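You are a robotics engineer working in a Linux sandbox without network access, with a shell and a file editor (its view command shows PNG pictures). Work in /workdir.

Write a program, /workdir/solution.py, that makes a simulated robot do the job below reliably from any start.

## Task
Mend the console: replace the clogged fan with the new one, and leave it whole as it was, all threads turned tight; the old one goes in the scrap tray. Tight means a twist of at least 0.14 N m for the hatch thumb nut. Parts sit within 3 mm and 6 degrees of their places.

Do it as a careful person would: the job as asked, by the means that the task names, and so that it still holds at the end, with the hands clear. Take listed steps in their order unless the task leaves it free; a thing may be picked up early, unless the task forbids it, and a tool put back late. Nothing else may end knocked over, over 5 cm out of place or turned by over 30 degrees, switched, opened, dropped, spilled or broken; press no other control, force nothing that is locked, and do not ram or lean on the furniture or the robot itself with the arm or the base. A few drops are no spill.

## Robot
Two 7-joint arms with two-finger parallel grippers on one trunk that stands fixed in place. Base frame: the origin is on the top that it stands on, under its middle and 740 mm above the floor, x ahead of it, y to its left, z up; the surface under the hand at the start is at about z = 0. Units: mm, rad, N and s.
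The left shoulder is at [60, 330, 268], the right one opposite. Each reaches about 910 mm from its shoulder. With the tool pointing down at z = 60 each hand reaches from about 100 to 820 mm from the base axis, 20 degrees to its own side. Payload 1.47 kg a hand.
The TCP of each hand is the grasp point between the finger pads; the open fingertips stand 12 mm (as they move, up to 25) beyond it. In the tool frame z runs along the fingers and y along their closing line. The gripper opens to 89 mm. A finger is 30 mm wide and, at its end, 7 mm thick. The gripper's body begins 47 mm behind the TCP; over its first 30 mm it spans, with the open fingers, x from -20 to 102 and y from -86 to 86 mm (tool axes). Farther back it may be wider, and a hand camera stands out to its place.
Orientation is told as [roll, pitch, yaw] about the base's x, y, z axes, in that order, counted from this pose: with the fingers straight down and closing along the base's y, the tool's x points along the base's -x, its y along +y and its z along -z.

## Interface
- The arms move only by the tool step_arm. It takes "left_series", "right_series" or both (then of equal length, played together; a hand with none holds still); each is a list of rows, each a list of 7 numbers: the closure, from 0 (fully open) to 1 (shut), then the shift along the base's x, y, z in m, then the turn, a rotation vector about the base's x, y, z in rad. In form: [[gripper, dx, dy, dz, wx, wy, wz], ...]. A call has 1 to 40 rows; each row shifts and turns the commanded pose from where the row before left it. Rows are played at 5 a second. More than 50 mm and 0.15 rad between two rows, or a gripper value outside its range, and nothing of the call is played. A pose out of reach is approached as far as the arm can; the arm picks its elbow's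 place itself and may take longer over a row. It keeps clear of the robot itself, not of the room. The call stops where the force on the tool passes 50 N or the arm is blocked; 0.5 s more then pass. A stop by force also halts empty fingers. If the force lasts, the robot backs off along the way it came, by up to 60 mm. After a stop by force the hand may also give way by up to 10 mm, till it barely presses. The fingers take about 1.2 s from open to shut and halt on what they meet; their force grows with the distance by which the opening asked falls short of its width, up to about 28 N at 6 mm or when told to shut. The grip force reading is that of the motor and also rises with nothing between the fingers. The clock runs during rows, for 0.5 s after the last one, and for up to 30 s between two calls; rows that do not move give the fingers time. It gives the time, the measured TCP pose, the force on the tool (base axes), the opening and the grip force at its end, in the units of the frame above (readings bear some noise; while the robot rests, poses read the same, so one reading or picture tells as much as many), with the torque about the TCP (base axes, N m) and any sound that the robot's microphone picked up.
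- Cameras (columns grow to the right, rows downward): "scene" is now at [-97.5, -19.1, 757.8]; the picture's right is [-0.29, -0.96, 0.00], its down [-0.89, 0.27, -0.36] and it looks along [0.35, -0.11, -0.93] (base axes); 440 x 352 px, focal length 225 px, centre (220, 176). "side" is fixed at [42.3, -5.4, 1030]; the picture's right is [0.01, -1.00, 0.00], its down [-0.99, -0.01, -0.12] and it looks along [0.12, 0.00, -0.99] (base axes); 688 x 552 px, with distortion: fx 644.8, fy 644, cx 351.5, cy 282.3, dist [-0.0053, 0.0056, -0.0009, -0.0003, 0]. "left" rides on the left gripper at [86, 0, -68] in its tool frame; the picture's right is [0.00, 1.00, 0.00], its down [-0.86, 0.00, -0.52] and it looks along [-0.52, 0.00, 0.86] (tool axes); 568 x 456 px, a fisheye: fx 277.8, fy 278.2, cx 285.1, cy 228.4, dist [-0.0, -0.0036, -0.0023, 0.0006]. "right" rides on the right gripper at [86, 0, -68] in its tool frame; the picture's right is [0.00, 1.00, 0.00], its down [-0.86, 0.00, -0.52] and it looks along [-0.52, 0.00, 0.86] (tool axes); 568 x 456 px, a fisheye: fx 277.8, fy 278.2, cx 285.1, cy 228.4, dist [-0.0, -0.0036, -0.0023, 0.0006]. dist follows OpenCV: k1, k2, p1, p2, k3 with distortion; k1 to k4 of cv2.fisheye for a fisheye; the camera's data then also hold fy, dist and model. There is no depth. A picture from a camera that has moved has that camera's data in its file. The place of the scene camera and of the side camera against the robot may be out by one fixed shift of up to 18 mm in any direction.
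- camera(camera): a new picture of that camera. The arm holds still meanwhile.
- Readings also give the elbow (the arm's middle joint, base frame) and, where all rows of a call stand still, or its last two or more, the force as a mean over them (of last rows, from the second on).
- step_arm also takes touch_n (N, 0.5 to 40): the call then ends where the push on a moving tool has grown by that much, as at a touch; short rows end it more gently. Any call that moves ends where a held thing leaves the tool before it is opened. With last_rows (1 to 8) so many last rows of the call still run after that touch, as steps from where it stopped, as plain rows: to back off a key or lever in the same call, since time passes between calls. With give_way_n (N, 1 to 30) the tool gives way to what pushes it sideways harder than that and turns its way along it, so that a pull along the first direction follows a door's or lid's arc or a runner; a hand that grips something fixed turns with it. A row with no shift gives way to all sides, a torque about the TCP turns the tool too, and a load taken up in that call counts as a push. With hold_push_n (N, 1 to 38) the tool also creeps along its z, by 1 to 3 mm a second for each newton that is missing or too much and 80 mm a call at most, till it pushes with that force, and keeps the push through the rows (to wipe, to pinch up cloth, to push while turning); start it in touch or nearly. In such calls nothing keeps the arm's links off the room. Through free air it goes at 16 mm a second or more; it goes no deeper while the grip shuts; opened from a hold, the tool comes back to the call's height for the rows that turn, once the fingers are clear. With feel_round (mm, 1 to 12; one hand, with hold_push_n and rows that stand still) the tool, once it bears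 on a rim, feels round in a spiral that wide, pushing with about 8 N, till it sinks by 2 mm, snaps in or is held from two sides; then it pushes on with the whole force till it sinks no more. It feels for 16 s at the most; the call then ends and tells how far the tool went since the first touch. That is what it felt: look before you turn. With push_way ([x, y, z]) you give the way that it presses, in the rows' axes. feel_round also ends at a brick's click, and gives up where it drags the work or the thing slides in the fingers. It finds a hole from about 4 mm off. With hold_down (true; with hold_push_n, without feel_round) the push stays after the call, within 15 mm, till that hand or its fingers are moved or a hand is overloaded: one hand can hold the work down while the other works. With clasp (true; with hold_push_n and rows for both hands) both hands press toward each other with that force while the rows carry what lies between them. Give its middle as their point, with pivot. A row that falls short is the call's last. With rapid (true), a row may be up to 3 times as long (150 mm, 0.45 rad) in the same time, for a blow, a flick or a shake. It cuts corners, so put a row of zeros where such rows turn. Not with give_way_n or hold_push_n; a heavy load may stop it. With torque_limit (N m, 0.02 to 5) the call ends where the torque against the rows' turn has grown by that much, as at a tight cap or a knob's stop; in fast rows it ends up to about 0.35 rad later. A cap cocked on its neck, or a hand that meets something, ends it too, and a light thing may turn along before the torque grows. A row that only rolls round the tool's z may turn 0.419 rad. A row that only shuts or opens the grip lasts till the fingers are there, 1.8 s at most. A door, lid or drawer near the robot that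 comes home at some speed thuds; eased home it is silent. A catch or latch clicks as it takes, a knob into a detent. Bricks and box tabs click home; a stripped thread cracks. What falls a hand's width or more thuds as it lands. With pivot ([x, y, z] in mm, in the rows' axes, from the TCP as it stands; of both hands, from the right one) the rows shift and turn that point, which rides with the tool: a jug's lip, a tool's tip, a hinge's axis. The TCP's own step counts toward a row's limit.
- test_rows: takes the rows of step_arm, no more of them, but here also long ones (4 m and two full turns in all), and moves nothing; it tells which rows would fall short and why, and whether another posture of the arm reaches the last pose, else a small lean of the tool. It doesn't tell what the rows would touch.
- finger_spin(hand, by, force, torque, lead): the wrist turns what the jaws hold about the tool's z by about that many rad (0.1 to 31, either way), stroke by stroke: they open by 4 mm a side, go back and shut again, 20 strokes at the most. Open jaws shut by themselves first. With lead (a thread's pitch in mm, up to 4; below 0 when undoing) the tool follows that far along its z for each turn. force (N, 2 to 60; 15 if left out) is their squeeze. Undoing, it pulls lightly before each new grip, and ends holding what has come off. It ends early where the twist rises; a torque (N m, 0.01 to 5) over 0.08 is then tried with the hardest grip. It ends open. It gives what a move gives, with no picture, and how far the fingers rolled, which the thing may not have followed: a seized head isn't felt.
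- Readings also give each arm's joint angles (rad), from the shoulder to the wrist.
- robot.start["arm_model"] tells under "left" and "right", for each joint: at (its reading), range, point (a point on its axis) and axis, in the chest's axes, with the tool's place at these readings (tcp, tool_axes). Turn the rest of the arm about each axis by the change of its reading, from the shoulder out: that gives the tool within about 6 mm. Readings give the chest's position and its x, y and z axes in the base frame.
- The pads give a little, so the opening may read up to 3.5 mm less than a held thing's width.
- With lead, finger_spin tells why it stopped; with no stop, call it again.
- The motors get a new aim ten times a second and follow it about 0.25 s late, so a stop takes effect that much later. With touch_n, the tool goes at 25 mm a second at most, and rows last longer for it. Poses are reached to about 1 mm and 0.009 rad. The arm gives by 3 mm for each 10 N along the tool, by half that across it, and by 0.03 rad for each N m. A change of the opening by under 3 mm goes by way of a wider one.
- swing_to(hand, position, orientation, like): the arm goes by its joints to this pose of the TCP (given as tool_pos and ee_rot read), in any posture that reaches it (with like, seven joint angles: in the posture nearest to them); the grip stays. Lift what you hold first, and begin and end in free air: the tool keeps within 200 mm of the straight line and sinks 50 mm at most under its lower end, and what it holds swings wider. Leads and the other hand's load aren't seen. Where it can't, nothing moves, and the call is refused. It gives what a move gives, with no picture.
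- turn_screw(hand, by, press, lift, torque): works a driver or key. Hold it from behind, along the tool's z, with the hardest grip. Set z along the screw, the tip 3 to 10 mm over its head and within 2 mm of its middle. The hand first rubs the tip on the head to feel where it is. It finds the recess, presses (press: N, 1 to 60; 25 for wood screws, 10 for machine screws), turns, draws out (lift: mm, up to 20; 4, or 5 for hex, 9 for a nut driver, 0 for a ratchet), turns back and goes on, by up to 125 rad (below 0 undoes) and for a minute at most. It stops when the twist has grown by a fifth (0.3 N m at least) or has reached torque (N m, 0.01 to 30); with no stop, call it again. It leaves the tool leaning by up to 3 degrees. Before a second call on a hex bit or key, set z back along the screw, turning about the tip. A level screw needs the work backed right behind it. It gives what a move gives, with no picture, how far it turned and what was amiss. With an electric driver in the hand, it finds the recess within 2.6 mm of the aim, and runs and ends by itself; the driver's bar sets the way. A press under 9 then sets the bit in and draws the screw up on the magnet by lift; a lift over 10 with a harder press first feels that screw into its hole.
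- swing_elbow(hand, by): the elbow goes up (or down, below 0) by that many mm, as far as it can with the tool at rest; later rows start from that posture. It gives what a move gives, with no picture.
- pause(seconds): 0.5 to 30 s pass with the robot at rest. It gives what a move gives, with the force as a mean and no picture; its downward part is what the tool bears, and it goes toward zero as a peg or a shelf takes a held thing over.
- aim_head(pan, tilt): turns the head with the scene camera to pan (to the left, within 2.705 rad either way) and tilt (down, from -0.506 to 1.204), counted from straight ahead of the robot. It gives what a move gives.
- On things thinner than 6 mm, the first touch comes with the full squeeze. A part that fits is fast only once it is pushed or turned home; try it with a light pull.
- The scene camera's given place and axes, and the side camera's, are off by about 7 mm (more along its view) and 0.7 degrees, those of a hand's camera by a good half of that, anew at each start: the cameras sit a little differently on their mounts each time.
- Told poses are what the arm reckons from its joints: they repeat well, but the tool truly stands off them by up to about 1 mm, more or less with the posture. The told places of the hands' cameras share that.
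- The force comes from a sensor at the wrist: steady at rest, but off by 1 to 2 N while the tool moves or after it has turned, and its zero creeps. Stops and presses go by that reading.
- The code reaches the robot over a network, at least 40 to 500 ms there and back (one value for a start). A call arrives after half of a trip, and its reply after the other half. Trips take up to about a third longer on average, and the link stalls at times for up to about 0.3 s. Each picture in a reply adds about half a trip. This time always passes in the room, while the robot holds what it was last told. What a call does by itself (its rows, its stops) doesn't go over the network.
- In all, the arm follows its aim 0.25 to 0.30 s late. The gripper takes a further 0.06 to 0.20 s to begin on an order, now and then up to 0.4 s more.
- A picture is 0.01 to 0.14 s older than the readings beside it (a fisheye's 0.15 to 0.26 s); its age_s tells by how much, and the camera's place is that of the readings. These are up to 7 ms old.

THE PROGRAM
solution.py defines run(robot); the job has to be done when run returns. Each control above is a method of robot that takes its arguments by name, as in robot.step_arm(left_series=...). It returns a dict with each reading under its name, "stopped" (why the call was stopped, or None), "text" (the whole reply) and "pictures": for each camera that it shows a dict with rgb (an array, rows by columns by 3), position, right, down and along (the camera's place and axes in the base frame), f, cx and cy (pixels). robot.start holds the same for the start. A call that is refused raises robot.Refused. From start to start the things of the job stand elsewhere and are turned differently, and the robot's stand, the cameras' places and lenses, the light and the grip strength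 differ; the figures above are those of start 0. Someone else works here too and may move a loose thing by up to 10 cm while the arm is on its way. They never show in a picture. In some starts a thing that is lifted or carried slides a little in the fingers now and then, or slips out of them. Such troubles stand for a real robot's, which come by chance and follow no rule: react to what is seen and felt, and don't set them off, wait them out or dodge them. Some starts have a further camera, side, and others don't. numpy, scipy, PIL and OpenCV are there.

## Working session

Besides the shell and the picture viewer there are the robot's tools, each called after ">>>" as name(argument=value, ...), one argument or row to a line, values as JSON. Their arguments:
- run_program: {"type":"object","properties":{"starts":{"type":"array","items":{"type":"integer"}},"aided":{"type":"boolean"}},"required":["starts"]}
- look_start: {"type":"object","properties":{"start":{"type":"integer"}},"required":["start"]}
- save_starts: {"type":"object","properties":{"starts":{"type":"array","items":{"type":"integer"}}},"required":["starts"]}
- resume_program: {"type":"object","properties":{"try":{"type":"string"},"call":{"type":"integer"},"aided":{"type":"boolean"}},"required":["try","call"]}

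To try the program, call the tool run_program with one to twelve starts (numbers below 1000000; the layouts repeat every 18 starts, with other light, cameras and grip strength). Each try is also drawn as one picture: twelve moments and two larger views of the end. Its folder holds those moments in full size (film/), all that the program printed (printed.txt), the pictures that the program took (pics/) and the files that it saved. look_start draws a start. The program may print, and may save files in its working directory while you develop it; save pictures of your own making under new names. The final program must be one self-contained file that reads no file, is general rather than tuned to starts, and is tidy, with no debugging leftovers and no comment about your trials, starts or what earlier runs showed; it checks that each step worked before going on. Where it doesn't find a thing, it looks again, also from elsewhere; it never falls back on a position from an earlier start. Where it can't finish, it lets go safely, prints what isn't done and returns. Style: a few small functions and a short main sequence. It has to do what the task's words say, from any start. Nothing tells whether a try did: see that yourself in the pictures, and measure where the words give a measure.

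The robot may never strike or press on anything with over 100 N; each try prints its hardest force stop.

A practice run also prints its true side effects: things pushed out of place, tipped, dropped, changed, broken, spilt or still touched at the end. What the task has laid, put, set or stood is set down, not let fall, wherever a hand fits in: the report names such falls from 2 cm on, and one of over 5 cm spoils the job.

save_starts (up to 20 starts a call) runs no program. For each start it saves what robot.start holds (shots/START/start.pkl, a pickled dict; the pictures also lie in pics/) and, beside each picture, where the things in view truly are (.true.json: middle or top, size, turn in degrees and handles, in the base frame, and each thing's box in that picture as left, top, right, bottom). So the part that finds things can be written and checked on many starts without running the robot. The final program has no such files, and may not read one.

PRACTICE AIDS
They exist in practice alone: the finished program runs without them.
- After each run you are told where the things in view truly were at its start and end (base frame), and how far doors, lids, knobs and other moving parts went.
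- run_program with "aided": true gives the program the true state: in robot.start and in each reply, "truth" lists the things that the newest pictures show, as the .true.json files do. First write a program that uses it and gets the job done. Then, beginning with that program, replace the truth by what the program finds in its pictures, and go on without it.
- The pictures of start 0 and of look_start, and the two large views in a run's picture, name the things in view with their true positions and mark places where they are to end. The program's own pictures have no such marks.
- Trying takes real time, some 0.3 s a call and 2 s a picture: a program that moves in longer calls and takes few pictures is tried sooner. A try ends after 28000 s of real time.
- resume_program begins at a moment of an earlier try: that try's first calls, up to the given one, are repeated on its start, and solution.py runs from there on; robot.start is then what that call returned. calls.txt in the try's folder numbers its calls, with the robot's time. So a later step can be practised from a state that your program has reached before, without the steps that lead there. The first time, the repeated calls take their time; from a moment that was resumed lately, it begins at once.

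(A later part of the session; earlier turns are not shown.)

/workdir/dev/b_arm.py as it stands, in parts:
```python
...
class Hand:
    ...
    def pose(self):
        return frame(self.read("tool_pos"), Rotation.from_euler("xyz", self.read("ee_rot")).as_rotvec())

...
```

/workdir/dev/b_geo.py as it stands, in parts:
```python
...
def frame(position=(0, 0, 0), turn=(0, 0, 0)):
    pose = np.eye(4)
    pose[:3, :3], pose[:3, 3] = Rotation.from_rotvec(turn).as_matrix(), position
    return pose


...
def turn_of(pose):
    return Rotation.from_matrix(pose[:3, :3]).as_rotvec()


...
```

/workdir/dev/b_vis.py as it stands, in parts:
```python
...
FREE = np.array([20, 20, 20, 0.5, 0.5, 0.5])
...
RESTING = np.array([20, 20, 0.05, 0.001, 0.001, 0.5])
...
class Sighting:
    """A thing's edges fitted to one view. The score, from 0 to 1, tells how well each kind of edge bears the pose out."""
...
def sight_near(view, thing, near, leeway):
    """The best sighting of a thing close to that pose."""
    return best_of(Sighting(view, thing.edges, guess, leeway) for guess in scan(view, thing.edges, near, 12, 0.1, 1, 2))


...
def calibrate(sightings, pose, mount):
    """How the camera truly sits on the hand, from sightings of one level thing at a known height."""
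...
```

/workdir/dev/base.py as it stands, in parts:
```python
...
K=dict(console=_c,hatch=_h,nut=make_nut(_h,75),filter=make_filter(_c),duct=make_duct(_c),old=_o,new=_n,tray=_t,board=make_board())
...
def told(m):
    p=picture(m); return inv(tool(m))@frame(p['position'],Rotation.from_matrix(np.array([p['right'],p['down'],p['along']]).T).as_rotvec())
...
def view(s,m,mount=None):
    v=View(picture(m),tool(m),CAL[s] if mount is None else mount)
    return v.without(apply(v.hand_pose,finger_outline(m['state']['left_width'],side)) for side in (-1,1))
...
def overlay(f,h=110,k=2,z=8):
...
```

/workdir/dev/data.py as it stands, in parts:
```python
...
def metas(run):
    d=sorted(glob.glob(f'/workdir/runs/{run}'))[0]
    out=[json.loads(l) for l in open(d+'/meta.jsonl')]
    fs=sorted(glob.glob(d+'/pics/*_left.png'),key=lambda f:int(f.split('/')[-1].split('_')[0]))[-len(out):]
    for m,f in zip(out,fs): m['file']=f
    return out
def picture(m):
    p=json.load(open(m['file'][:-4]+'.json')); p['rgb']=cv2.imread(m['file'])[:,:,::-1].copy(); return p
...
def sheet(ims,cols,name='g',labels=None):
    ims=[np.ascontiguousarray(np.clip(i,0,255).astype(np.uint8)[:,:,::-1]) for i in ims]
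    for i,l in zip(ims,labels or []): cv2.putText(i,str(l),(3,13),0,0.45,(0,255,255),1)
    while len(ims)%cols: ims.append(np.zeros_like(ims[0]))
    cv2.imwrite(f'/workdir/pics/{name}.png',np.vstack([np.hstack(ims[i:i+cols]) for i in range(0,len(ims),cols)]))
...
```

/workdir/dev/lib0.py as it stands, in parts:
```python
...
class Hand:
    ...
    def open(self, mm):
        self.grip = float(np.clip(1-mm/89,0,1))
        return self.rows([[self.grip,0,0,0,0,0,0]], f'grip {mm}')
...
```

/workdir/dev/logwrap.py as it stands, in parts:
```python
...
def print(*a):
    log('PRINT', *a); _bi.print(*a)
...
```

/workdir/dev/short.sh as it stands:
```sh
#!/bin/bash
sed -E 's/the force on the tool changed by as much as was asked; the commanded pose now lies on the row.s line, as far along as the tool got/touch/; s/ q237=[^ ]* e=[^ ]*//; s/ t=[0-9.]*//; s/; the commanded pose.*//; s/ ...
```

View /workdir/runs/019_start10/film.png

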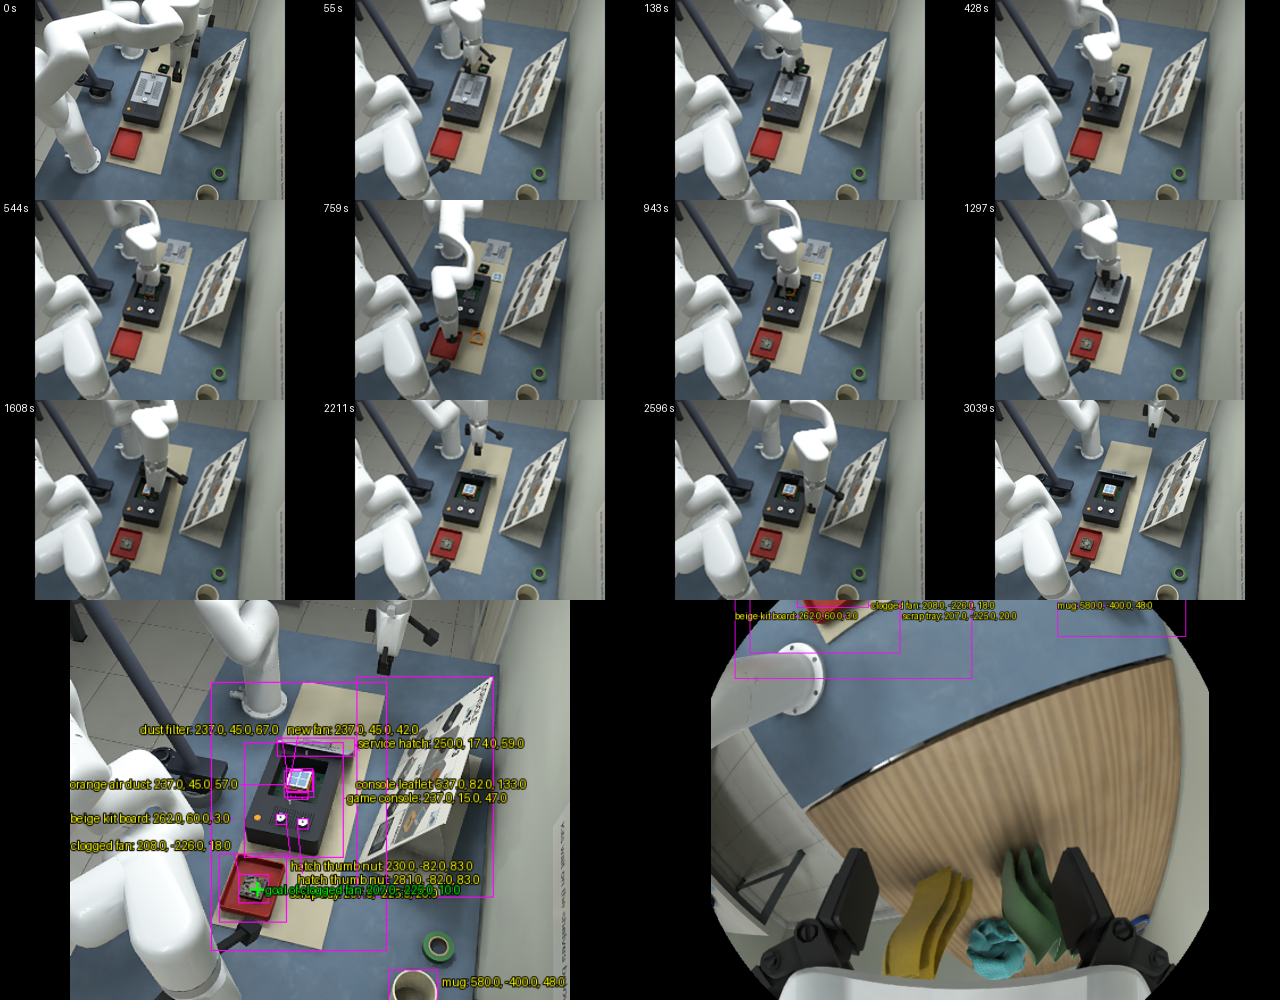

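```bash
cd /workdir && dev/short.sh runs/019_start10/log.txt > /tmp/l10.txt; grep -n "=== STEP\|PRINT" /tmp/l10.txt; awk '/=== STEP put_in_place hatch/{f=1} f{print; if(++n>75) exit}' /tmp/l10.txt | cut -c1-330
```

```text
3:=== STEP survey
23:=== STEP set_aside thumb nut
52:=== STEP set_aside thumb nut
78:=== STEP set_aside hatch
103:=== STEP set_aside dust filter
127:=== STEP set_aside air duct
151:=== STEP put_in_place clogged fan
171:PRINT Trying again: the clogged fan has slid in the fingers.
213:PRINT Trying again: the clogged fan has slid in the fingers.
240:PRINT Trying again: the clogged fan has slid in the fingers.
287:=== STEP put_in_place new fan
324:=== STEP put_in_place air duct
344:PRINT Trying again: the air duct has slid in the fingers.
389:=== STEP put_in_place dust filter
408:PRINT Trying again: the arm was stopped: stopped in row 12: the held thing left the tool
447:PRINT Trying again: the dust filter does not sit right.
490:=== STEP put_in_place hatch
516:PRINT Trying again: the hatch did not go down onto its place.
557:PRINT Trying again: the console does not stay put.
619:PRINT Trying again: the console does not stay put.
671:PRINT Trying again: the hatch does not sit right.
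707:PRINT Trying again: the console does not stay put.
987:PRINT Trying again: the hatch could not be made out clearly.
1274:PRINT Trying again: the hatch could not be made out clearly.
1277:PRINT Stopped, as it went wrong too often. Not done: put the hatch in its place; put the thumb nut in its place; put the thumb nut in its place.
=== STEP put_in_place hatch
#319 l 20r c0.30 d=[59.8,346.0,-10.5]  p=[297.2,392.8,135.5] r=[0.0,0.0,-2.295] F=[-0.7,0.7,0.2] T=[-0.11,-0.1,0.0] w=61.9
#320 PIC
   > sight hatch 0.75 [295.0 388.9 5.7] yaw 89.2 tilt 0.2 0.1s
#321 l 12r c0.30 d=[0.9,-5.0,-0.5]  p=[298.3,387.4,134.7] r=[0.0,0.001,2.791] F=[-1.1,1.0,0.2] T=[-0.15,-0.16,0.01] w=61.9
#322 l swing_elbow {'by': 200} p=[298.3,387.4,134.7] r=[0.0,0.001,2.791] F=[-1.1,1.0,0.2] T=[-0.15,-0.15,0.0] w=61.9 | left hand out of reach, approached as far as the arm can: row 1
#323 PIC
   > sight hatch 0.82 [295.0 389.0 5.6] yaw 89.2 tilt 0.2 0.1s
   > merge [295.0 388.9 5.7] yaw 89.2 tilt 0.2 0.0s
   > locate hatch [295.0 388.9 5.7] yaw 89.2 tilt 0.0 0.3s
   > is_home hatch False [344.1 -56.4 -68.0] yaw -0.5 tilt 0.1 0.0s
#324 test every row is in reach
   > plan_grasp [295.0 388.9 35.2] yaw -90.8 tilt 0.0 roll 1.31 0.0s
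#325 l 19r c0.55 d=[-3.3,1.5,-39.5]  p=[294.7,389.0,94.7] r=[-0.002,-0.004,-1.588] F=[0.0,0.0,0.1] T=[0.0,0.01,0.0] w=40.0
#326 PIC
#327 l 3r c0.55 d=[0.5,-0.2,-29.6]  p=[295.5,389.1,64.7] r=[-0.002,-0.004,-1.588] F=[0.1,0.0,0.1] T=[-0.01,0.02,0.0] w=40.0
#328 l 9r c0.55 d=[-0.3,-0.3,-29.6] {'touch_n': 5} p=[295.7,389.1,35.6] r=[0.005,-0.002,-1.581] F=[-0.1,0.2,-0.1] T=[-0.02,-0.01,0.0] w=40.0
#329 l 1r c1.00 d=[0.0,0.0,0.0]  p=[295.7,389.0,35.7] r=[0.004,0.007,-1.581] F=[-0.3,0.1,-0.1] T=[-0.03,-0.09,0.02] w=28.1
#330 l 9r c1.00 d=[0.0,0.0,28.0] {'touch_n': 8} p=[295.6,388.8,63.8] r=[0.004,0.007,-1.581] F=[0.1,-0.1,-0.8] T=[0.01,0.01,-0.01] w=28.1
#331 l 30r c1.00 d=[-58.5,-343.7,61.6]  p=[237.7,45.2,124.7] r=[0.004,-0.002,1.571] F=[-2.1,-0.3,-1.2] T=[-0.02,0.07,0.15] w=28.1
#332 PIC
   > measure_hold [0.6 -0.2 -29.5] yaw 179.6 tilt 0.3 0.1s
   > sight console 0.97 [236.7 44.7 5.9] yaw -0.3 tilt 0.1 0.5s
   > line_up [236.8 44.0 103.4] yaw 90.1 tilt 0.4 0.7s
#333 l 10r c1.00 d=[-0.9,-1.2,-23.3] {'touch_n': 4} p=[237.1,44.1,115.6] r=[0.002,-0.004,1.571] F=[0.3,0.3,-0.6] T=[-0.02,0.02,0.0] w=28.1 | stopped in row 6: touch
#334 l 5r c1.00 d=[0.0,0.0,0.0] {'hold_push_n': 8, 'feel_round': 3} p=[236.9,45.5,114.4] r=[-0.007,-0.007,1.553] F=[1.8,-0.5,-1.0] T=[-0.01,-0.05,0.13] w=28.3 | the left tool went since the first touch: [-0.6, 1.1, -0.6] / stopped in row 5: it sank and bears a
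PRINT Trying again: the hatch did not go down onto its place.
#335 l 7r c1.00 d=[0.0,0.0,20.6] {'touch_n': 8} p=[237.0,45.0,135.1] r=[-0.005,-0.003,1.55] F=[-0.1,-0.1,-0.8] T=[0.01,-0.01,-0.01] w=28.3
#336 test every row is in reach
   > parking_place [293.3 258.5 6.0] yaw -91.6 tilt 0.0 6.4s
#337 l 12r c1.00 d=[56.1,212.8,-79.6]  p=[292.5,258.0,55.4] r=[0.002,-0.007,1.55] F=[-0.2,0.0,-0.8] T=[0.01,-0.02,0.0] w=28.1
#338 l 12r c1.00 d=[0.6,-0.2,-27.9] {'touch_n': 4} p=[293.2,257.8,46.3] r=[0.0,-0.005,1.55] F=[0.0,0.3,0.2] T=[-0.09,-0.02,0.01] w=28.1 | stopped in row 6: touch
#339 l 1r c0.55 d=[0.0,0.0,0.0]  p=[293.2,257.8,46.3] r=[0.0,-0.005,1.55] F=[0.0,0.1,0.2] T=[-0.02,0.0,0.0] w=40.3
#340 l 7r c0.55 d=[0.0,0.0,88.7]  p=[293.0,258.2,135.7] r=[0.0,-0.005,1.55] F=[0.2,0.0,0.1] T=[0.0,0.03,0.0] w=40.3
#341 l 17r c0.55 d=[1.5,0.7,-0.7]  p=[294.7,258.0,135.3] r=[0.002,-0.004,-2.836] F=[-0.8,0.9,0.4] T=[-0.14,-0.12,0.0] w=40.3
#342 PIC
   > sight hatch 0.74 [292.7 257.3 5.5] yaw -91.4 tilt 0.3 0.1s
#343 l 12r c0.55 d=[-1.1,-1.9,-0.3]  p=[293.3,256.6,135.2] r=[0.002,0.0,2.241] F=[-0.6,0.6,0.3] T=[-0.1,-0.08,0.01] w=40.3
#344 PIC
   > sight hatch 0.68 [292.9 258.1 5.6] yaw -91.6 tilt 0.2 0.1s
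   > merge [292.9 257.7 6.3] yaw -91.5 tilt 0.4 0.0s
   > locate hatch [292.9 257.7 5.8] yaw -91.5 tilt 0.0 0.3s
   > is_home hatch False [213.2 -55.2 -67.9] yaw 178.7 tilt 0.1 0.0s
#345 test every row is in reach
   > plan_grasp [292.9 257.7 35.3] yaw 88.5 tilt 0.0 roll -1.30 0.0s
#346 l 10r c0.55 d=[-0.4,1.1,-39.9]  p=[293.3,257.5,95.7] r=[0.0,0.002,1.543] F=[0.1,0.0,0.3] T=[0.0,0.01,0.0] w=40.3
#347 PIC
#348 l 3r c0.55 d=[0.1,0.5,-30.4]  p=[292.9,257.5,64.9] r=[0.002,0.002,1.543] F=[-0.1,-0.1,0.2] T=[0.01,-0.02,0.0] w=40.3
#349 l 9r c0.55 d=[0.5,0.5,-29.6] {'touch_n': 5} p=[293.8,258.7,35.8] r=[0.002,0.002,1.543] F=[0.0,0.0,-0.1] T=[0.0,-0.01,0.0] w=40.3
#350 l 1r c1.00 d=[0.0,0.0,0.0]  p=[294.1,258.6,36.0] r=[0.0,0.002,1.543] F=[0.1,0.1,1.1] T=[0.13,0.13,0.0] w=28.1
#351 l 9r c1.00 d=[0.0,0.0,28.0] {'touch_n': 8} p=[294.1,258.6,64.0] r=[0.0,0.002,1.543] F=[-0.1,0.1,-0.9] T=[-0.01,-0.01,0.0] w=28.1
#352 l 14r c1.00 d=[-57.1,-213.9,61.4]  p=[236.7,44.7,124.9] r=[0.004,0.0,1.573] F=[-0.2,0.1,-0.8] T=[-0.01,-0.02,-0.01] w=28.1
#353 PIC
   > measure_hold [-0.6 -0.4 -29.5] yaw 179.8 tilt 0.3 0.1s
   > sight console 0.98 [236.7 31.0 5.9] yaw -0.3 tilt 0.1 0.5s
#354 l 8r c1.00 d=[-0.1,-13.2,0.5]  p=[236.8,31.1,125.8] r=[0.004,-0.007,1.564] F=[-0.1,0.1,-0.7] T=[-0.02,-0.03,0.0] w=28.1
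#355 PIC
   > measure_hold [-0.7 -0.6 -29.5] yaw 179.8 tilt 0.4 0.1s
   > sight console 0.83 [237.0 44.7 6.0] yaw -0.4 tilt 0.2 0.6s
#356 l 8r c1.00 d=[-0.2,14.2,-0.4]  p=[237.0,45.8,124.9] r=[-0.005,-0.009,1.573] F=[0.0,0.2,-0.9] T=[-0.02,0.0,0.0] w=28.1
#357 PIC
   > measure_hold [-0.6 -0.4 -29.6] yaw 179.7 tilt 0.2 0.1s
   > sight console 0.98 [237.0 39.1 6.0] yaw -0.4 tilt 0.2 0.5s
#358 l 8r c1.00 d=[-0.1,-6.3,0.7]  p=[236.3,39.2,125.9] r=[0.004,-0.005,1.566] F=[-0.1,0.3,-0.8] T=[-0.04,-0.01,0.0] w=28.1
#359 PIC
   > measure_hold [-0.6 -0.6 -29.6] yaw 179.8 tilt 0.3 0.1s
   > sight console 0.71 [236.9 45.8 6.0] yaw -0.3 tilt 0.2 0.5s
PRINT Trying again: the console does not stay put.
#360 l 4r c1.00 d=[0.0,0.0,9.1] {'touch_n': 8} p=[236.3,39.1,135.2] r=[0.004,-0.004,1.566] F=[0.0,-0.2,-0.9] T=[0.03,-0.01,0.0] w=28.1
#361 test every row is in reach
   > parking_place [283.1 238.6 6.0] yaw -0.5 tilt 0.0 5.7s
#362 l 17r c1.00 d=[46.3,198.9,-79.7]  p=[283.3,237.7,55.6] r=[-0.007,-0.002,3.135] F=[-0.9,0.9,-0.7] T=[-0.13,-0.13,0.01] w=28.1
#363 l 12r c1.00 d=[-0.7,0.3,-28.1] {'touch_n': 4} p=[282.7,237.8,36.0] r=[0.0,-0.002,-3.14] F=[-0.2,0.2,-0.9] T=[-0.02,0.0,0.0] w=28.1 | stopped in row 10: touch
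#364 l 1r c0.55 d=[0.0,0.0,0.0]  p=[282.8,237.8,35.9] r=[0.0,-0.002,-3.14] F=[0.0,0.0,0.1] T=[0.0,-0.01,0.0] w=40.0
#365 l 7r c0.55 d=[0.0,0.0,99.1]  p=[282.3,237.9,134.7] r=[0.0,-0.002,-3.141] F=[0.1,-0.1,-0.1] T=[0.02,0.02,0.0] w=40.0
#366 l 5r c0.55 d=[5.4,1.7,0.3]  p=[287.8,239.3,135.7] r=[0.0,-0.004,-2.936] F=[-0.1,0.1,0.2] T=[-0.02,-0.01,0.0] w=40.0
```

```bash
cd /workdir && cat dev/base.py dev/data.py; ls runs/019_start10 runs/019_start10/pics | head -30
```

```text
import sys,time,pickle,os,collections; sys.path.insert(0,'/workdir/dev')
from data import *
for f in ('b_geo','b_mod','b_vis','b_arm','b_job'): exec(open(f'/workdir/dev/{f}.py').read())
np.set_printoptions(precision=2,suppress=True,linewidth=200)
_c=make_console(); _h=make_hatch(_c); _t=make_tray(); _o=make_clogged_fan(_t); _n=make_new_fan(_c)
K=dict(console=_c,hatch=_h,nut=make_nut(_h,75),filter=make_filter(_c),duct=make_duct(_c),old=_o,new=_n,tray=_t,board=make_board())
NAMES={'nut':'hatch thumb nut','hatch':'service hatch','filter':'dust filter','duct':'orange air duct','new':'new fan','old':'clogged fan'}
def tool(m): st=m['state']; return frame(st['left_tool_pos'],Rotation.from_euler('xyz',st['left_ee_rot']).as_rotvec())
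def well(s):
    t=[t for t in metas(f'017_start{s}')[1]['truth'] if t['name']=='service hatch'][0]; return frame((*t['centre'][:2],6))
def told(m):
    p=picture(m); return inv(tool(m))@frame(p['position'],Rotation.from_matrix(np.array([p['right'],p['down'],p['along']]).T).as_rotvec())
CAL=pickle.load(open('/workdir/dev/cal.pkl','rb')) if os.path.exists('/workdir/dev/cal.pkl') else {}
def view(s,m,mount=None):
    v=View(picture(m),tool(m),CAL[s] if mount is None else mount)
    return v.without(apply(v.hand_pose,finger_outline(m['state']['left_width'],side)) for side in (-1,1))
def topview(v,pose,half,res,z=0):
    xs=np.arange(half[0],-half[0]-1e-6,-res); ys=np.arange(half[1],-half[1]-1e-6,-res)
    return v.sample(v.project(apply(pose,grid(xs,ys,[z]))).reshape(len(xs),len(ys),2))
def overlay(f,h=110,k=2,z=8):
    v=f.view; pose=f.pose; rgb=v.rgb.copy(); rgb[v.clear==0]=rgb[v.clear==0]*.7+(0,0,40)
    if h is None: c=np.array([0,0]); im=rgb; h=0
    else:
        c=v.project(apply(pose,[0,0,z])).astype(int); im=cv2.copyMakeBorder(rgb,h,h,h,h,0)[c[1]:c[1]+2*h,c[0]:c[0]+2*h]
        if im.shape[:2]!=(2*h,2*h): return np.zeros((int(2*h*k),int(2*h*k),3))
    im=cv2.resize(255*(im/255)**0.7,None,fx=k,fy=k,interpolation=cv2.INTER_CUBIC)
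    if f.score:
        ok=f.strength*(np.abs(f.misfits(pose))<.8)
        for p,o in zip((v.project(apply(pose,f.edges['at']))-c+h+.5)*k-.5,ok): cv2.circle(im,tuple(np.rint(p).astype(int).tolist()),1,(255*(1-o),255*o,0),-1)
    return im
def tpose(k,t):
    z=t['centre'][2]-max(b[2] for b in K[k].blocks)/2
    for lv in (0,6,10,34,49,61,74,77):
        if abs(z-lv)<=1.01: z=lv
    return frame((t['centre'][0],t['centre'][1],z),(0,0,np.radians(t['yaw'])))
def cases(k,prefix,starts=STARTS):
    for s in starts:
        for m in metas(f'017_start{s}'):
            if m['tag'].startswith(prefix):
                c=[t for t in m['truth'] if t['name']==NAMES[k]]
                if not c: continue
                t=min(c,key=lambda t:norm(np.array(t['centre'][:2])-tool(m)[:2,3]))
                if norm(np.array(t['centre'][:2])-tool(m)[:2,3])<40: yield s,m,t
import json, glob, cv2, numpy as np
def metas(run):
    d=sorted(glob.glob(f'/workdir/runs/{run}'))[0]
    out=[json.loads(l) for l in open(d+'/meta.jsonl')]
    fs=sorted(glob.glob(d+'/pics/*_left.png'),key=lambda f:int(f.split('/')[-1].split('_')[0]))[-len(out):]
    for m,f in zip(out,fs): m['file']=f
    return out
def picture(m):
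    p=json.load(open(m['file'][:-4]+'.json')); p['rgb']=cv2.imread(m['file'])[:,:,::-1].copy(); return p
def tagged(run,tag): return [m for m in metas(run) if m['tag']==tag]
def sheet(ims,cols,name='g',labels=None):
    ims=[np.ascontiguousarray(np.clip(i,0,255).astype(np.uint8)[:,:,::-1]) for i in ims]
    for i,l in zip(ims,labels or []): cv2.putText(i,str(l),(3,13),0,0.45,(0,255,255),1)
    while len(ims)%cols: ims.append(np.zeros_like(ims[0]))
    cv2.imwrite(f'/workdir/pics/{name}.png',np.vstack([np.hstack(ims[i:i+cols]) for i in range(0,len(ims),cols)]))
STARTS=[1,3,5,6,7,8,10,11,12]
runs/019_start10:
calls.txt
film
film.png
log.txt
meta.jsonl
pics
printed.txt
solution.py

runs/019_start10/pics:
000_left.json
000_left.png
000_right.json
000_right.png
000_scene.json
000_scene.png
000_side.json
000_side.png
006_left.json
006_left.png
009_left.json
009_left.png
011_left.json
011_left.png
014_left.json
014_left.png
017_left.json
017_left.png
020_left.json
```

```bash
cd /workdir && cat > dev/t21.py <<'E'
from base import *
ms=metas('019_start10'); by={m['n']:m for m in ms}
print([m['n'] for m in ms][:90])
ims=[picture(by[n])['rgb'] for n in (332,353,357,326)]
sheet(ims,2,labels=[332,353,357,326])
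E
cd dev && python3 t21.py; sed -n 151,175p /tmp/l10.txt | cut -c1-200; sed -n 336,346p /tmp/l10.txt | cut -c1-200
```

```text
[4, 6, 8, 10, 12, 14, 17, 21, 36, 38, 41, 56, 58, 61, 74, 76, 79, 91, 93, 96, 107, 109, 112, 118, 126, 128, 132, 138, 140, 142, 144, 147, 155, 157, 160, 166, 174, 176, 179, 186, 193, 196, 198, 200, 203, 209, 215, 217, 219, 221, 224, 230, 239, 241, 244, 250, 256, 258, 260, 262, 265, 274, 276, 279, 285, 291, 293, 297, 299, 302, 308, 310, 316, 318, 320, 323, 326, 332, 342, 344, 347, 353, 355, 357, 359, 367, 369, 371, 373, 375]
=== STEP put_in_place clogged fan
#106 l 12r c0.22 d=[-92.3,207.1,0.3]  p=[237.6,45.3,134.5] r=[0.002,0.002,2.726] F=[-1.0,1.0,0.1] T=[-0.15,-0.15,0.0] w=69.2
#107 PIC
   > sight clogged fan 0.82 [237.3 45.2 34.2] yaw -0.7 tilt 0.7 0.1s
#108 l 12r c0.22 d=[-0.3,-0.1,0.5]  p=[237.9,44.9,135.5] r=[0.0,0.0,1.531] F=[0.1,-0.1,0.0] T=[0.01,0.01,0.0] w=69.2
#109 PIC
   > sight clogged fan 0.86 [237.1 45.6 33.7] yaw -0.3 tilt 0.6 0.1s
   > merge [237.1 45.3 33.9] yaw -0.4 tilt 0.5 0.0s
   > locate clogged fan [237.1 45.3 34.0] yaw -0.4 tilt 0.0 0.3s
   > is_home clogged fan False [-260.3 22.1 24.0] yaw 89.9 tilt 0.0 0.0s
#110 test every row is in reach
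   > plan_grasp [237.1 45.3 58.6] yaw 89.6 tilt 0.0 roll -0.56 0.0s
#111 l 5r c0.30 d=[-0.8,0.4,-16.9]  p=[236.8,45.2,119.0] r=[0.0,0.0,1.557] F=[0.1,0.1,0.0] T=[-0.01,0.01,0.0] w=61.9
#112 PIC
#113 l 3r c0.30 d=[0.1,0.2,-30.4]  p=[236.7,45.7,88.0] r=[0.002,-0.009,1.565] F=[0.1,0.2,0.1] T=[-0.04,0.01,0.0] w=61.9
#114 l 9r c0.30 d=[0.2,-0.3,-29.4] {'touch_n': 5} p=[237.0,45.8,59.3] r=[-0.004,0.009,1.567] F=[0.2,-0.2,0.1] T=[0.03,0.03,0.0] w=61.9
#115 l 1r c1.00 d=[0.0,0.0,0.0]  p=[237.1,45.8,59.5] r=[-0.004,0.009,1.567] F=[0.0,0.1,0.1] T=[0.0,0.0,0.0] w=49.9
#116 l 9r c1.00 d=[0.0,0.0,28.0] {'touch_n': 8} p=[236.8,45.7,87.0] r=[-0.004,0.009,1.565] F=[0.0,0.1,-0.5] T=[-0.01,0.01,0.0] w=49.9
#117 l 20r c1.00 d=[-23.4,-260.5,5.6]  p=[215.0,-199.9,134.9] r=[0.002,0.002,0.094] F=[2.1,-2.0,-1.1] T=[0.31,0.3,-0.01] w=49.9 | left hand out of reach, approached as far as the arm can: row 14 (row 
#118 PIC
PRINT Trying again: the clogged fan has slid in the fingers.
#119 l 2r c1.00 d=[0.0,0.0,4.0] {'touch_n': 8} p=[214.9,-199.2,134.9] r=[0.002,0.002,0.094] F=[0.0,0.0,-0.3] T=[0.0,0.01,0.0] w=49.9
#120 test every row is in reach
   > parking_place [319.2 -241.7 6.0] yaw -84.6 tilt 0.0 10.3s
#121 l 10r c1.00 d=[104.3,-42.5,-84.3]  p=[319.2,-242.0,50.8] r=[-0.003,-0.007,0.094] F=[-0.1,-0.1,0.0] T=[0.02,-0.02,0.0] w=49.9
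#223 l 7r c0.22 d=[0.3,-0.0,-45.6]  p=[330.5,-160.8,89.6] r=[0.0,-0.005,1.555] F=[1.1,-1.1,-0.3] T=[0.16,0.15,0.0] w=68.9
#224 PIC
#225 l 3r c0.22 d=[-0.1,-1.6,-29.9]  p=[330.4,-162.8,58.9] r=[0.002,0.0,1.564] F=[1.1,-0.9,-0.6] T=[0.15,0.15,-0.01] w=68.9
#226 l 9r c0.22 d=[0.0,0.4,-29.2] {'touch_n': 5} p=[330.0,-162.8,30.7] r=[0.0,0.002,1.564] F=[-0.1,-0.1,0.0] T=[0.01,-0.02,0.0] w=68.9
#227 l 1r c1.00 d=[0.0,0.0,0.0]  p=[330.1,-162.8,31.2] r=[0.0,0.005,1.562] F=[-0.6,1.2,2.7] T=[-0.03,0.0,-0.01] w=57.2
#228 l 9r c1.00 d=[0.0,0.0,28.0] {'touch_n': 8} p=[330.0,-162.5,58.3] r=[0.0,0.004,1.562] F=[-0.1,0.1,-0.5] T=[-0.01,-0.01,0.0] w=57.2
#229 l 15r c1.00 d=[-93.1,207.9,33.3]  p=[236.9,44.9,91.5] r=[0.002,-0.001,1.562] F=[0.0,0.0,-0.2] T=[0.0,0.0,0.0] w=57.2
#230 PIC
PRINT Trying again: the air duct has slid in the fingers.
#231 l 12r c1.00 d=[0.0,0.0,43.5] {'touch_n': 8} p=[237.1,44.9,135.7] r=[0.0,0.0,1.562] F=[-0.2,-0.2,-0.4] T=[0.03,-0.02,0.0] w=57.2
#232 test every row is in reach
```

View /workdir/pics/g.png

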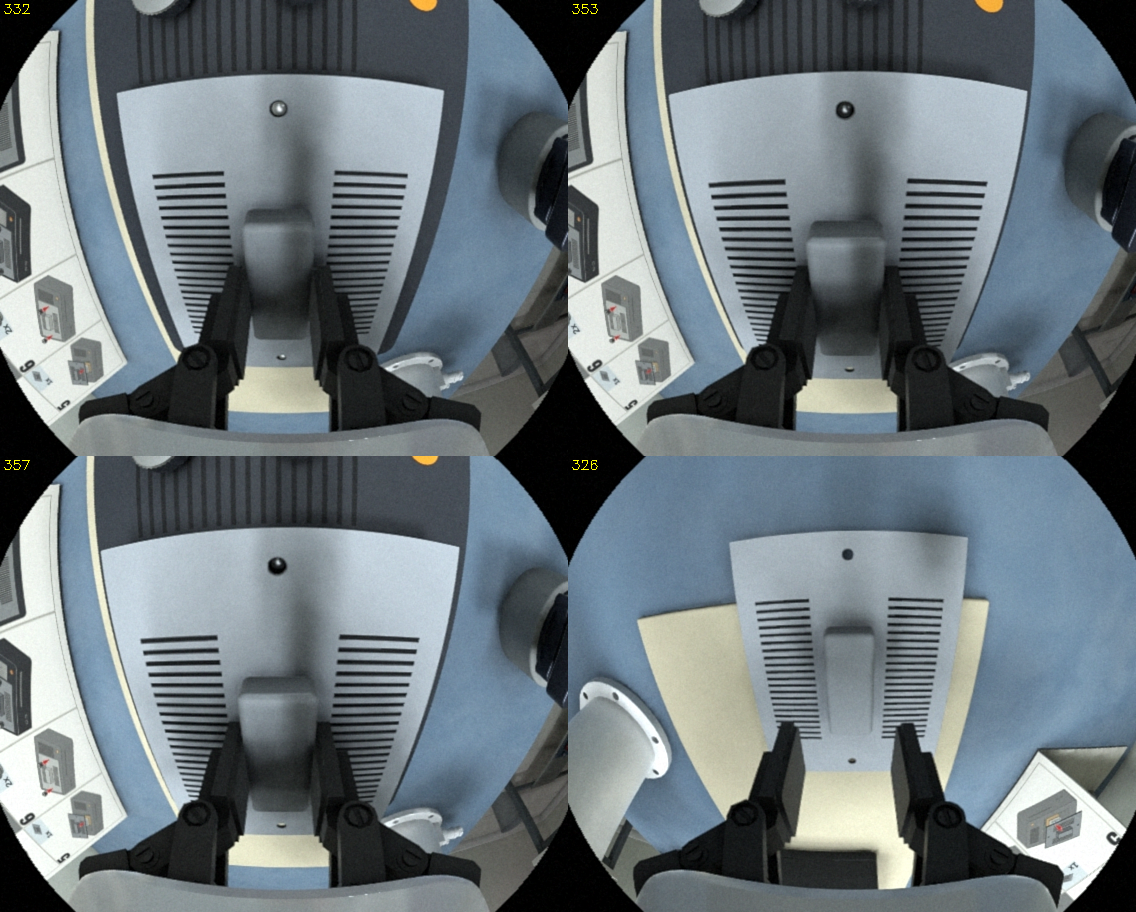

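```bash
cd /workdir && ls -l --time-style=full-iso runs/019_start10/{solution.py,log.txt,film.png} runs/019_start10/pics/006_left.png runs/019_start0/film.png solution.py | cut -c25-; sed -n 619,722p /tmp/l10.txt | grep -v PIC | cut -c1-215
```

```text
 1252886 1970-01-01 00:00:00.000000000 +0000 runs/019_start0/film.png
 1344522 1970-01-01 00:00:00.000000000 +0000 runs/019_start10/film.png
  133775 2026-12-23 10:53:23.131593192 +0000 runs/019_start10/log.txt
  406182 1970-01-01 00:00:00.000000000 +0000 runs/019_start10/pics/006_left.png
   42762 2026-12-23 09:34:37.422384196 +0000 runs/019_start10/solution.py
   42762 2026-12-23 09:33:48.979364958 +0000 solution.py
PRINT Trying again: the console does not stay put.
#396 l 4r c1.00 d=[0.0,0.0,10.0] {'touch_n': 8} p=[240.6,37.7,135.4] r=[0.0,-0.011,1.543] F=[0.0,-0.2,-1.1] T=[0.01,0.0,0.0] w=28.1
#397 test every row is in reach
   > parking_place [293.3 258.5 6.0] yaw -91.9 tilt 0.0 6.9s
#398 l 12r c1.00 d=[52.8,220.5,-80.4]  p=[293.3,259.0,54.7] r=[0.0,-0.005,1.541] F=[0.1,-0.2,-0.9] T=[0.03,0.02,0.0] w=28.1
#399 l 12r c1.00 d=[0.1,-0.8,-27.7] {'touch_n': 4} p=[293.4,258.0,34.7] r=[0.0,0.002,1.541] F=[-0.4,0.4,1.7] T=[0.15,0.17,0.0] w=28.1 | stopped in row 11: touch
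#400 l 1r c0.55 d=[0.0,0.0,0.0]  p=[293.4,258.0,34.7] r=[0.0,0.002,1.543] F=[0.0,0.0,0.1] T=[-0.01,-0.01,0.0] w=40.0
#401 l 7r c0.55 d=[0.0,0.0,100.3]  p=[293.2,258.2,135.0] r=[0.001,0.002,1.541] F=[-0.2,-0.1,-0.1] T=[0.01,-0.03,-0.01] w=40.0
#402 l swing_elbow {'by': 200} p=[293.4,258.2,135.0] r=[0.0,0.002,1.541] F=[-0.1,0.0,0.1] T=[0.0,-0.02,0.0] w=40.0 | left hand out of reach, approached as far as the arm can: row 1
#403 l 17r c0.55 d=[1.1,0.7,0.0]  p=[294.6,258.4,134.3] r=[0.0,0.0,-2.834] F=[-1.2,0.8,0.1] T=[-0.12,-0.17,0.0] w=40.0
   > sight hatch 0.70 [293.3 267.5 5.4] yaw -92.1 tilt 0.3 0.1s
#405 l 12r c0.55 d=[1.4,5.9,0.7]  p=[296.6,264.0,135.8] r=[0.002,0.003,2.278] F=[-0.9,0.6,0.2] T=[-0.09,-0.13,0.0] w=40.0
   > sight hatch 0.67 [293.2 267.6 5.3] yaw -92.3 tilt 0.2 0.1s
   > merge [293.3 267.5 5.5] yaw -92.2 tilt 0.2 0.0s
   > locate hatch [293.3 267.5 5.8] yaw -92.2 tilt 0.0 0.3s
   > is_home hatch False [226.6 -43.5 -68.4] yaw -179.9 tilt 0.2 0.0s
#407 test every row is in reach
   > plan_grasp [293.3 267.5 35.3] yaw 87.8 tilt 0.0 roll -1.35 0.0s
#408 l 11r c0.55 d=[-3.3,3.5,-40.5]  p=[292.7,267.5,95.4] r=[0.0,-0.007,1.534] F=[-0.2,0.1,-0.1] T=[-0.01,-0.02,0.0] w=40.0
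#410 l 3r c0.55 d=[0.8,0.4,-30.2]  p=[293.7,268.3,64.8] r=[-0.002,0.0,1.534] F=[-0.1,-0.1,0.0] T=[0.02,-0.02,0.0] w=40.0
#411 l 9r c0.55 d=[-0.2,-0.4,-29.6] {'touch_n': 5} p=[294.2,268.1,36.0] r=[0.003,0.004,1.534] F=[-0.2,0.2,0.2] T=[-0.03,-0.03,0.0] w=40.0
#412 l 1r c1.00 d=[0.0,0.0,0.0]  p=[294.3,268.1,36.2] r=[0.003,0.004,1.532] F=[0.3,0.2,0.0] T=[-0.03,0.02,-0.01] w=28.1
#413 l 9r c1.00 d=[0.0,0.0,28.0] {'touch_n': 8} p=[294.2,267.6,63.6] r=[0.003,0.003,1.534] F=[0.0,-0.2,-1.0] T=[0.03,0.0,0.0] w=28.1
#414 l 30r c1.00 d=[-53.2,-224.9,61.8]  p=[240.4,43.6,125.7] r=[0.0,0.0,-1.614] F=[-0.1,-0.1,-0.7] T=[0.02,-0.02,0.01] w=28.1
#415 l swing_elbow {'by': 200} p=[240.5,43.5,125.5] r=[-0.002,0.002,-1.614] F=[-0.1,0.0,-0.7] T=[-0.01,-0.02,0.01] w=28.1 | left hand out of reach, approached as far as the arm can: row 1
   > measure_hold [0.1 0.2 -29.6] yaw 179.8 tilt 0.7 0.1s
   > sight console 0.70 [237.0 45.2 6.0] yaw -0.2 tilt 0.2 0.5s
#417 l 7r c1.00 d=[-3.3,1.4,0.1]  p=[237.4,45.2,125.8] r=[-0.005,0.012,-1.572] F=[-0.2,-0.1,-0.8] T=[0.02,-0.03,0.01] w=28.1
#418 l swing_elbow {'by': 200} p=[237.4,45.2,125.6] r=[-0.005,0.014,-1.573] F=[-0.2,0.0,-0.8] T=[0.0,-0.04,0.0] w=28.1 | left hand out of reach, approached as far as the arm can: row 1
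   > measure_hold [0.1 -0.2 -29.9] yaw 179.7 tilt 0.1 0.1s
   > sight console 0.90 [237.0 45.3 6.0] yaw -0.2 tilt 0.2 0.5s
   > line_up [237.5 45.2 104.0] yaw -89.9 tilt 0.2 1.3s
#420 l 10r c1.00 d=[0.1,-0.0,-23.6] {'touch_n': 4} p=[237.6,44.5,104.2] r=[0.0,0.002,-1.566] F=[0.0,0.0,0.4] T=[-0.1,-0.05,-0.01] w=28.1 | stopped in row 10: touch
#421 l 5r c1.00 d=[0.0,0.0,0.0] {'hold_push_n': 8} p=[237.7,44.5,104.1] r=[0.0,0.0,-1.567] F=[-0.2,-1.7,3.8] T=[0.08,0.18,-0.1] w=28.1
#422 l 1r c0.55 d=[0.0,0.0,0.0]  p=[237.8,44.9,104.0] r=[-0.002,-0.002,-1.566] F=[0.0,0.0,0.0] T=[0.01,0.0,-0.01] w=40.0
#423 l 5r c0.55 d=[0.0,0.0,31.0]  p=[237.6,44.9,132.0] r=[-0.002,0.005,-1.567] F=[0.3,0.1,0.1] T=[-0.01,0.05,-0.01] w=40.0
#424 l swing_elbow {'by': 200} p=[237.7,45.1,132.6] r=[-0.002,0.007,-1.567] F=[0.0,0.1,0.2] T=[-0.02,0.01,0.0] w=40.0 | left hand out of reach, approached as far as the arm can: row 1
#425 l 17r c0.55 d=[-0.5,0.1,26.4]  p=[237.4,44.8,159.4] r=[0.0,-0.005,2.726] F=[-0.7,0.9,0.3] T=[-0.13,-0.11,0.0] w=40.0
   > sight hatch 0.99 [237.7 44.7 73.9] yaw 89.8 tilt 0.1 0.1s
#427 l 12r c0.55 d=[0.3,-0.1,-0.5]  p=[237.3,44.6,158.9] r=[0.0,-0.002,1.529] F=[0.1,0.2,-0.1] T=[-0.02,0.02,0.0] w=40.0
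   > sight hatch 0.99 [237.5 44.8 73.8] yaw 89.8 tilt 0.0 0.1s
   > merge [237.6 44.8 73.8] yaw 89.8 tilt 0.1 0.0s
   > locate hatch [237.6 44.8 74.0] yaw 89.8 tilt 0.0 0.3s
   > sight console 0.98 [236.8 36.3 6.0] yaw -0.3 tilt 0.2 0.6s
   > is_home hatch False [8.6 -0.7 0.0] yaw 0.1 tilt 0.2 0.0s
PRINT Trying again: the hatch does not sit right.
#429 l 1r c0.55 d=[0.0,0.0,0.0]  p=[237.3,44.6,158.9] r=[0.0,-0.002,1.529] F=[0.2,0.2,-0.1] T=[-0.03,0.02,0.0] w=40.0
#430 l 3r c0.55 d=[0.0,0.0,0.0]  p=[237.3,44.6,158.9] r=[0.0,-0.002,1.529] F=[0.1,0.2,0.0] T=[-0.03,0.02,0.0] w=40.0
#431 l 12r c0.55 d=[0.3,0.2,0.1]  p=[237.8,44.9,158.7] r=[-0.004,0.002,2.73] F=[-0.9,1.0,0.3] T=[-0.15,-0.12,0.0] w=40.0
   > sight hatch 0.99 [237.8 44.8 74.1] yaw 89.9 tilt 0.1 0.1s
#433 l 12r c0.55 d=[-0.0,-0.1,0.4]  p=[237.1,44.9,158.0] r=[0.003,0.003,1.525] F=[0.3,-0.1,0.0] T=[0.03,0.05,0.0] w=40.0
   > sight hatch 0.99 [237.6 45.0 73.7] yaw 89.8 tilt 0.0 0.1s
   > merge [237.7 44.9 73.9] yaw 89.8 tilt 0.2 0.0s
   > locate hatch [237.7 44.9 74.0] yaw 89.8 tilt 0.0 0.3s
   > is_home hatch False [8.7 -0.7 -0.0] yaw 0.1 tilt 0.2 0.0s
#435 test every row is in reach
   > plan_grasp [237.7 44.9 103.5] yaw 89.8 tilt 0.0 roll -0.56 0.0s
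#436 l 3r c0.55 d=[0.6,0.0,5.5]  p=[237.9,45.4,164.0] r=[0.0,0.0,1.569] F=[0.1,0.0,-0.1] T=[0.01,0.01,0.0] w=40.0
#438 l 3r c0.55 d=[-0.2,-0.4,-30.6]  p=[238.2,44.7,134.0] r=[0.0,0.0,1.569] F=[-0.2,-0.1,0.4] T=[0.02,-0.02,0.0] w=40.0
#439 l 9r c0.55 d=[-0.5,0.3,-30.6] {'touch_n': 5} p=[237.4,44.2,103.0] r=[0.0,0.0,1.569] F=[0.0,0.1,-0.2] T=[-0.01,0.0,0.0] w=40.0
#440 l 1r c1.00 d=[0.0,0.0,0.0]  p=[237.4,44.2,103.3] r=[-0.001,0.0,1.569] F=[0.1,0.2,-0.1] T=[-0.06,0.06,-0.02] w=28.1
#441 l 9r c1.00 d=[0.0,0.0,28.0] {'touch_n': 8} p=[237.4,44.4,131.4] r=[0.0,0.002,1.569] F=[0.1,0.2,-0.8] T=[-0.04,0.02,0.0] w=28.1
#442 l 6r c1.00 d=[-0.4,-8.3,-5.9]  p=[236.7,36.3,125.4] r=[0.002,-0.009,1.56] F=[0.0,0.0,-0.7] T=[0.01,-0.01,0.0] w=28.1
   > measure_hold [0.9 0.1 -29.5] yaw -0.3 tilt 0.2 0.1s
   > sight console 0.77 [237.0 20.7 6.0] yaw -0.5 tilt 0.2 0.6s
#444 l 8r c1.00 d=[0.6,-16.6,0.1]  p=[236.9,19.4,125.4] r=[0.0,0.0,1.569] F=[0.2,0.2,-0.8] T=[-0.03,0.02,0.0] w=28.1
   > measure_hold [0.8 -0.2 -29.4] yaw -0.3 tilt 0.1 0.1s
   > sight console 0.82 [236.2 -131.8 6.0] yaw 179.7 tilt 0.0 2.7s
#446 l 29r c1.00 d=[-0.5,-150.3,-0.0]  p=[237.2,-131.4,125.5] r=[-0.002,0.003,-1.576] F=[0.0,0.2,-0.7] T=[-0.04,0.0,0.0] w=28.1
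   > measure_hold [0.9 0.2 -29.5] yaw -0.3 tilt 0.3 0.1s
   > sight console 0.83 [239.0 20.0 6.0] yaw -0.4 tilt 0.0 2.5s
#448 l 29r c1.00 d=[1.9,150.5,-0.0]  p=[239.3,19.7,125.0] r=[0.004,-0.002,1.573] F=[0.0,0.4,-0.7] T=[-0.05,0.0,0.01] w=28.1
   > measure_hold [0.9 0.1 -29.6] yaw -0.3 tilt 0.2 0.1s
   > sight console 0.75 [236.4 -131.4 6.0] yaw 179.8 tilt 0.0 2.8s
PRINT Trying again: the console does not stay put.
#450 l 4r c1.00 d=[0.0,0.0,10.0] {'touch_n': 8} p=[239.3,19.9,135.8] r=[0.002,0.0,1.573] F=[0.3,0.0,-1.3] T=[0.01,0.04,-0.01] w=28.1
#451 test every row is in reach
   > parking_place [242.5 168.9 6.0] yaw 179.8 tilt 0.0 4.4s
#452 l 17r c1.00 d=[4.1,149.1,-80.2]  p=[253.6,162.3,111.0] r=[0.044,0.016,-3.142] F=[-1.1,2.4,1.9] T=[-0.23,-0.08,-0.03] w=29.1 | stops so far: 1, the hardest at 56 N / stopped in row 15: the force on the tool pass
#453 l 40r c1.00 d=[0.0,0.0,-98.7] {'touch_n': 4} p=[253.4,162.4,111.0] r=[0.042,0.009,3.142] F=[0.4,0.3,0.2] T=[-0.04,0.02,0.01] w=29.1 | stops so far: 1, the hardest at 56 N / stopped in row 2: touch
#454 l 1r c0.55 d=[0.0,0.0,0.0]  p=[253.4,162.4,111.0] r=[0.042,0.01,3.142] F=[0.1,-0.2,0.1] T=[0.03,0.02,0.0] w=39.3 | stops so far: 1, the hardest at 56 N
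#455 l 5r c0.55 d=[0.0,0.0,24.0]  p=[253.3,162.4,134.5] r=[0.042,0.01,3.142] F=[0.1,0.0,-0.1] T=[0.0,0.02,-0.01] w=39.3 | stops so far: 1, the hardest at 56 N
#456 l 5r c0.55 d=[-0.5,-1.3,31.9]  p=[252.8,161.1,166.5] r=[-0.002,0.002,3.026] F=[0.0,-0.2,-0.2] T=[0.03,0.01,-0.01] w=39.3 | stops so far: 1, the hardest at 56 N
   > sight hatch NOT SEEN 3.6s
#458 l 13r c0.55 d=[-0.0,-0.0,53.5]  p=[252.5,161.2,219.8] r=[0.002,0.002,1.622] F=[1.0,-1.0,-0.3] T=[0.16,0.15,-0.01] w=39.3 | stops so far: 1, the hardest at 56 N
#459 l swing_elbow {'by': 200} p=[252.7,161.1,219.7] r=[0.002,0.002,1.622] F=[1.0,-1.0,-0.3] T=[0.16,0.15,0.0] w=39.3 | left hand out of reach, approached as far as the arm can: row 1 / stops so far: 1, the hardest 
   > sight hatch NOT SEEN 4.4s
#461 l 15r c0.55 d=[0.1,-0.0,0.3]  p=[252.6,160.5,219.8] r=[-0.001,-0.003,-3.063] F=[0.2,-0.3,-0.1] T=[0.05,0.04,-0.01] w=39.3 | stops so far: 1, the hardest at 56 N
```

```bash
cd /workdir/dev && cat > t21.py <<'E'
from base import *
ms=metas('019_start10'); by={m['n']:m for m in ms}
W=frame((237,45,6))@K['hatch'].seat
cal=[by[n] for n in (4,6,8,10,12)]
NOM=told(cal[1]); S=[sight_near(view(0,m,NOM),K['hatch'],W,FREE) for m in cal]
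M,res=calibrate(S,W,NOM); D=inv(NOM)@M; print(D[:3,3],np.degrees(turn_of(D)),res); pickle.dump(M,open('/tmp/m10.pkl','wb'))
ims=[];L=[]
for n,k,P,lw in ((367,'hatch',frame((282.8,237.8,6),(0,0,0)),FREE),(369,'hatch',frame((282.8,237.8,6),(0,0,0)),FREE),(344,'hatch',frame((292.9,257.7,6),(0,0,-1.597)),FREE),(428,'console',frame((237,45,6)),RESTING)):
    f=Sighting(view(0,by[n],M),K[k].edges,P,lw); print(n,f.score,f.pose[:3,3]); ims.append(overlay(f,None,1.25)); L.append(n)
sheet(ims,2,labels=L)
E
python3 t21.py; grep -A8 "^#366" /tmp/l10.txt | cut -c1-120
```

```text
[ 1.98 -0.94  1.73] [ 0.26 -0.11  0.19] 0.13122985949472682
367 0.7005084468196207 [282.78 237.58   5.35]
369 0.7006471744169812 [282.98 237.76   5.56]
344 0.6829428560309933 [292.89 258.06   5.59]
428 0.6228095387139244 [236.86  44.4    5.98]
#366 l 5r c0.55 d=[5.4,1.7,0.3]  p=[287.8,239.3,135.7] r=[0.0,-0.004,-2.936] F=[-0.1,0.1,0.2] T=[-0.02,-0.01,0.0] w=40.0
#367 PIC
   > sight hatch 0.70 [282.8 237.6 5.4] yaw -0.5 tilt 0.4 0.1s
#368 l 12r c0.55 d=[-2.5,-5.6,-0.7]  p=[285.3,233.9,134.7] r=[0.002,0.0,2.152] F=[0.4,-0.4,-0.2] T=[0.07,0.07,0.0] w=40.
#369 PIC
   > sight hatch 0.71 [292.8 237.8 4.8] yaw -0.4 tilt 0.8 0.1s
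   > merge None 0.0s
#370 l 12r c0.55 d=[7.5,3.9,0.3]  p=[292.7,237.6,134.5] r=[-0.001,0.002,-2.92] F=[-0.1,-0.1,0.1] T=[0.01,-0.01,0.0] w=40
#371 PIC
```

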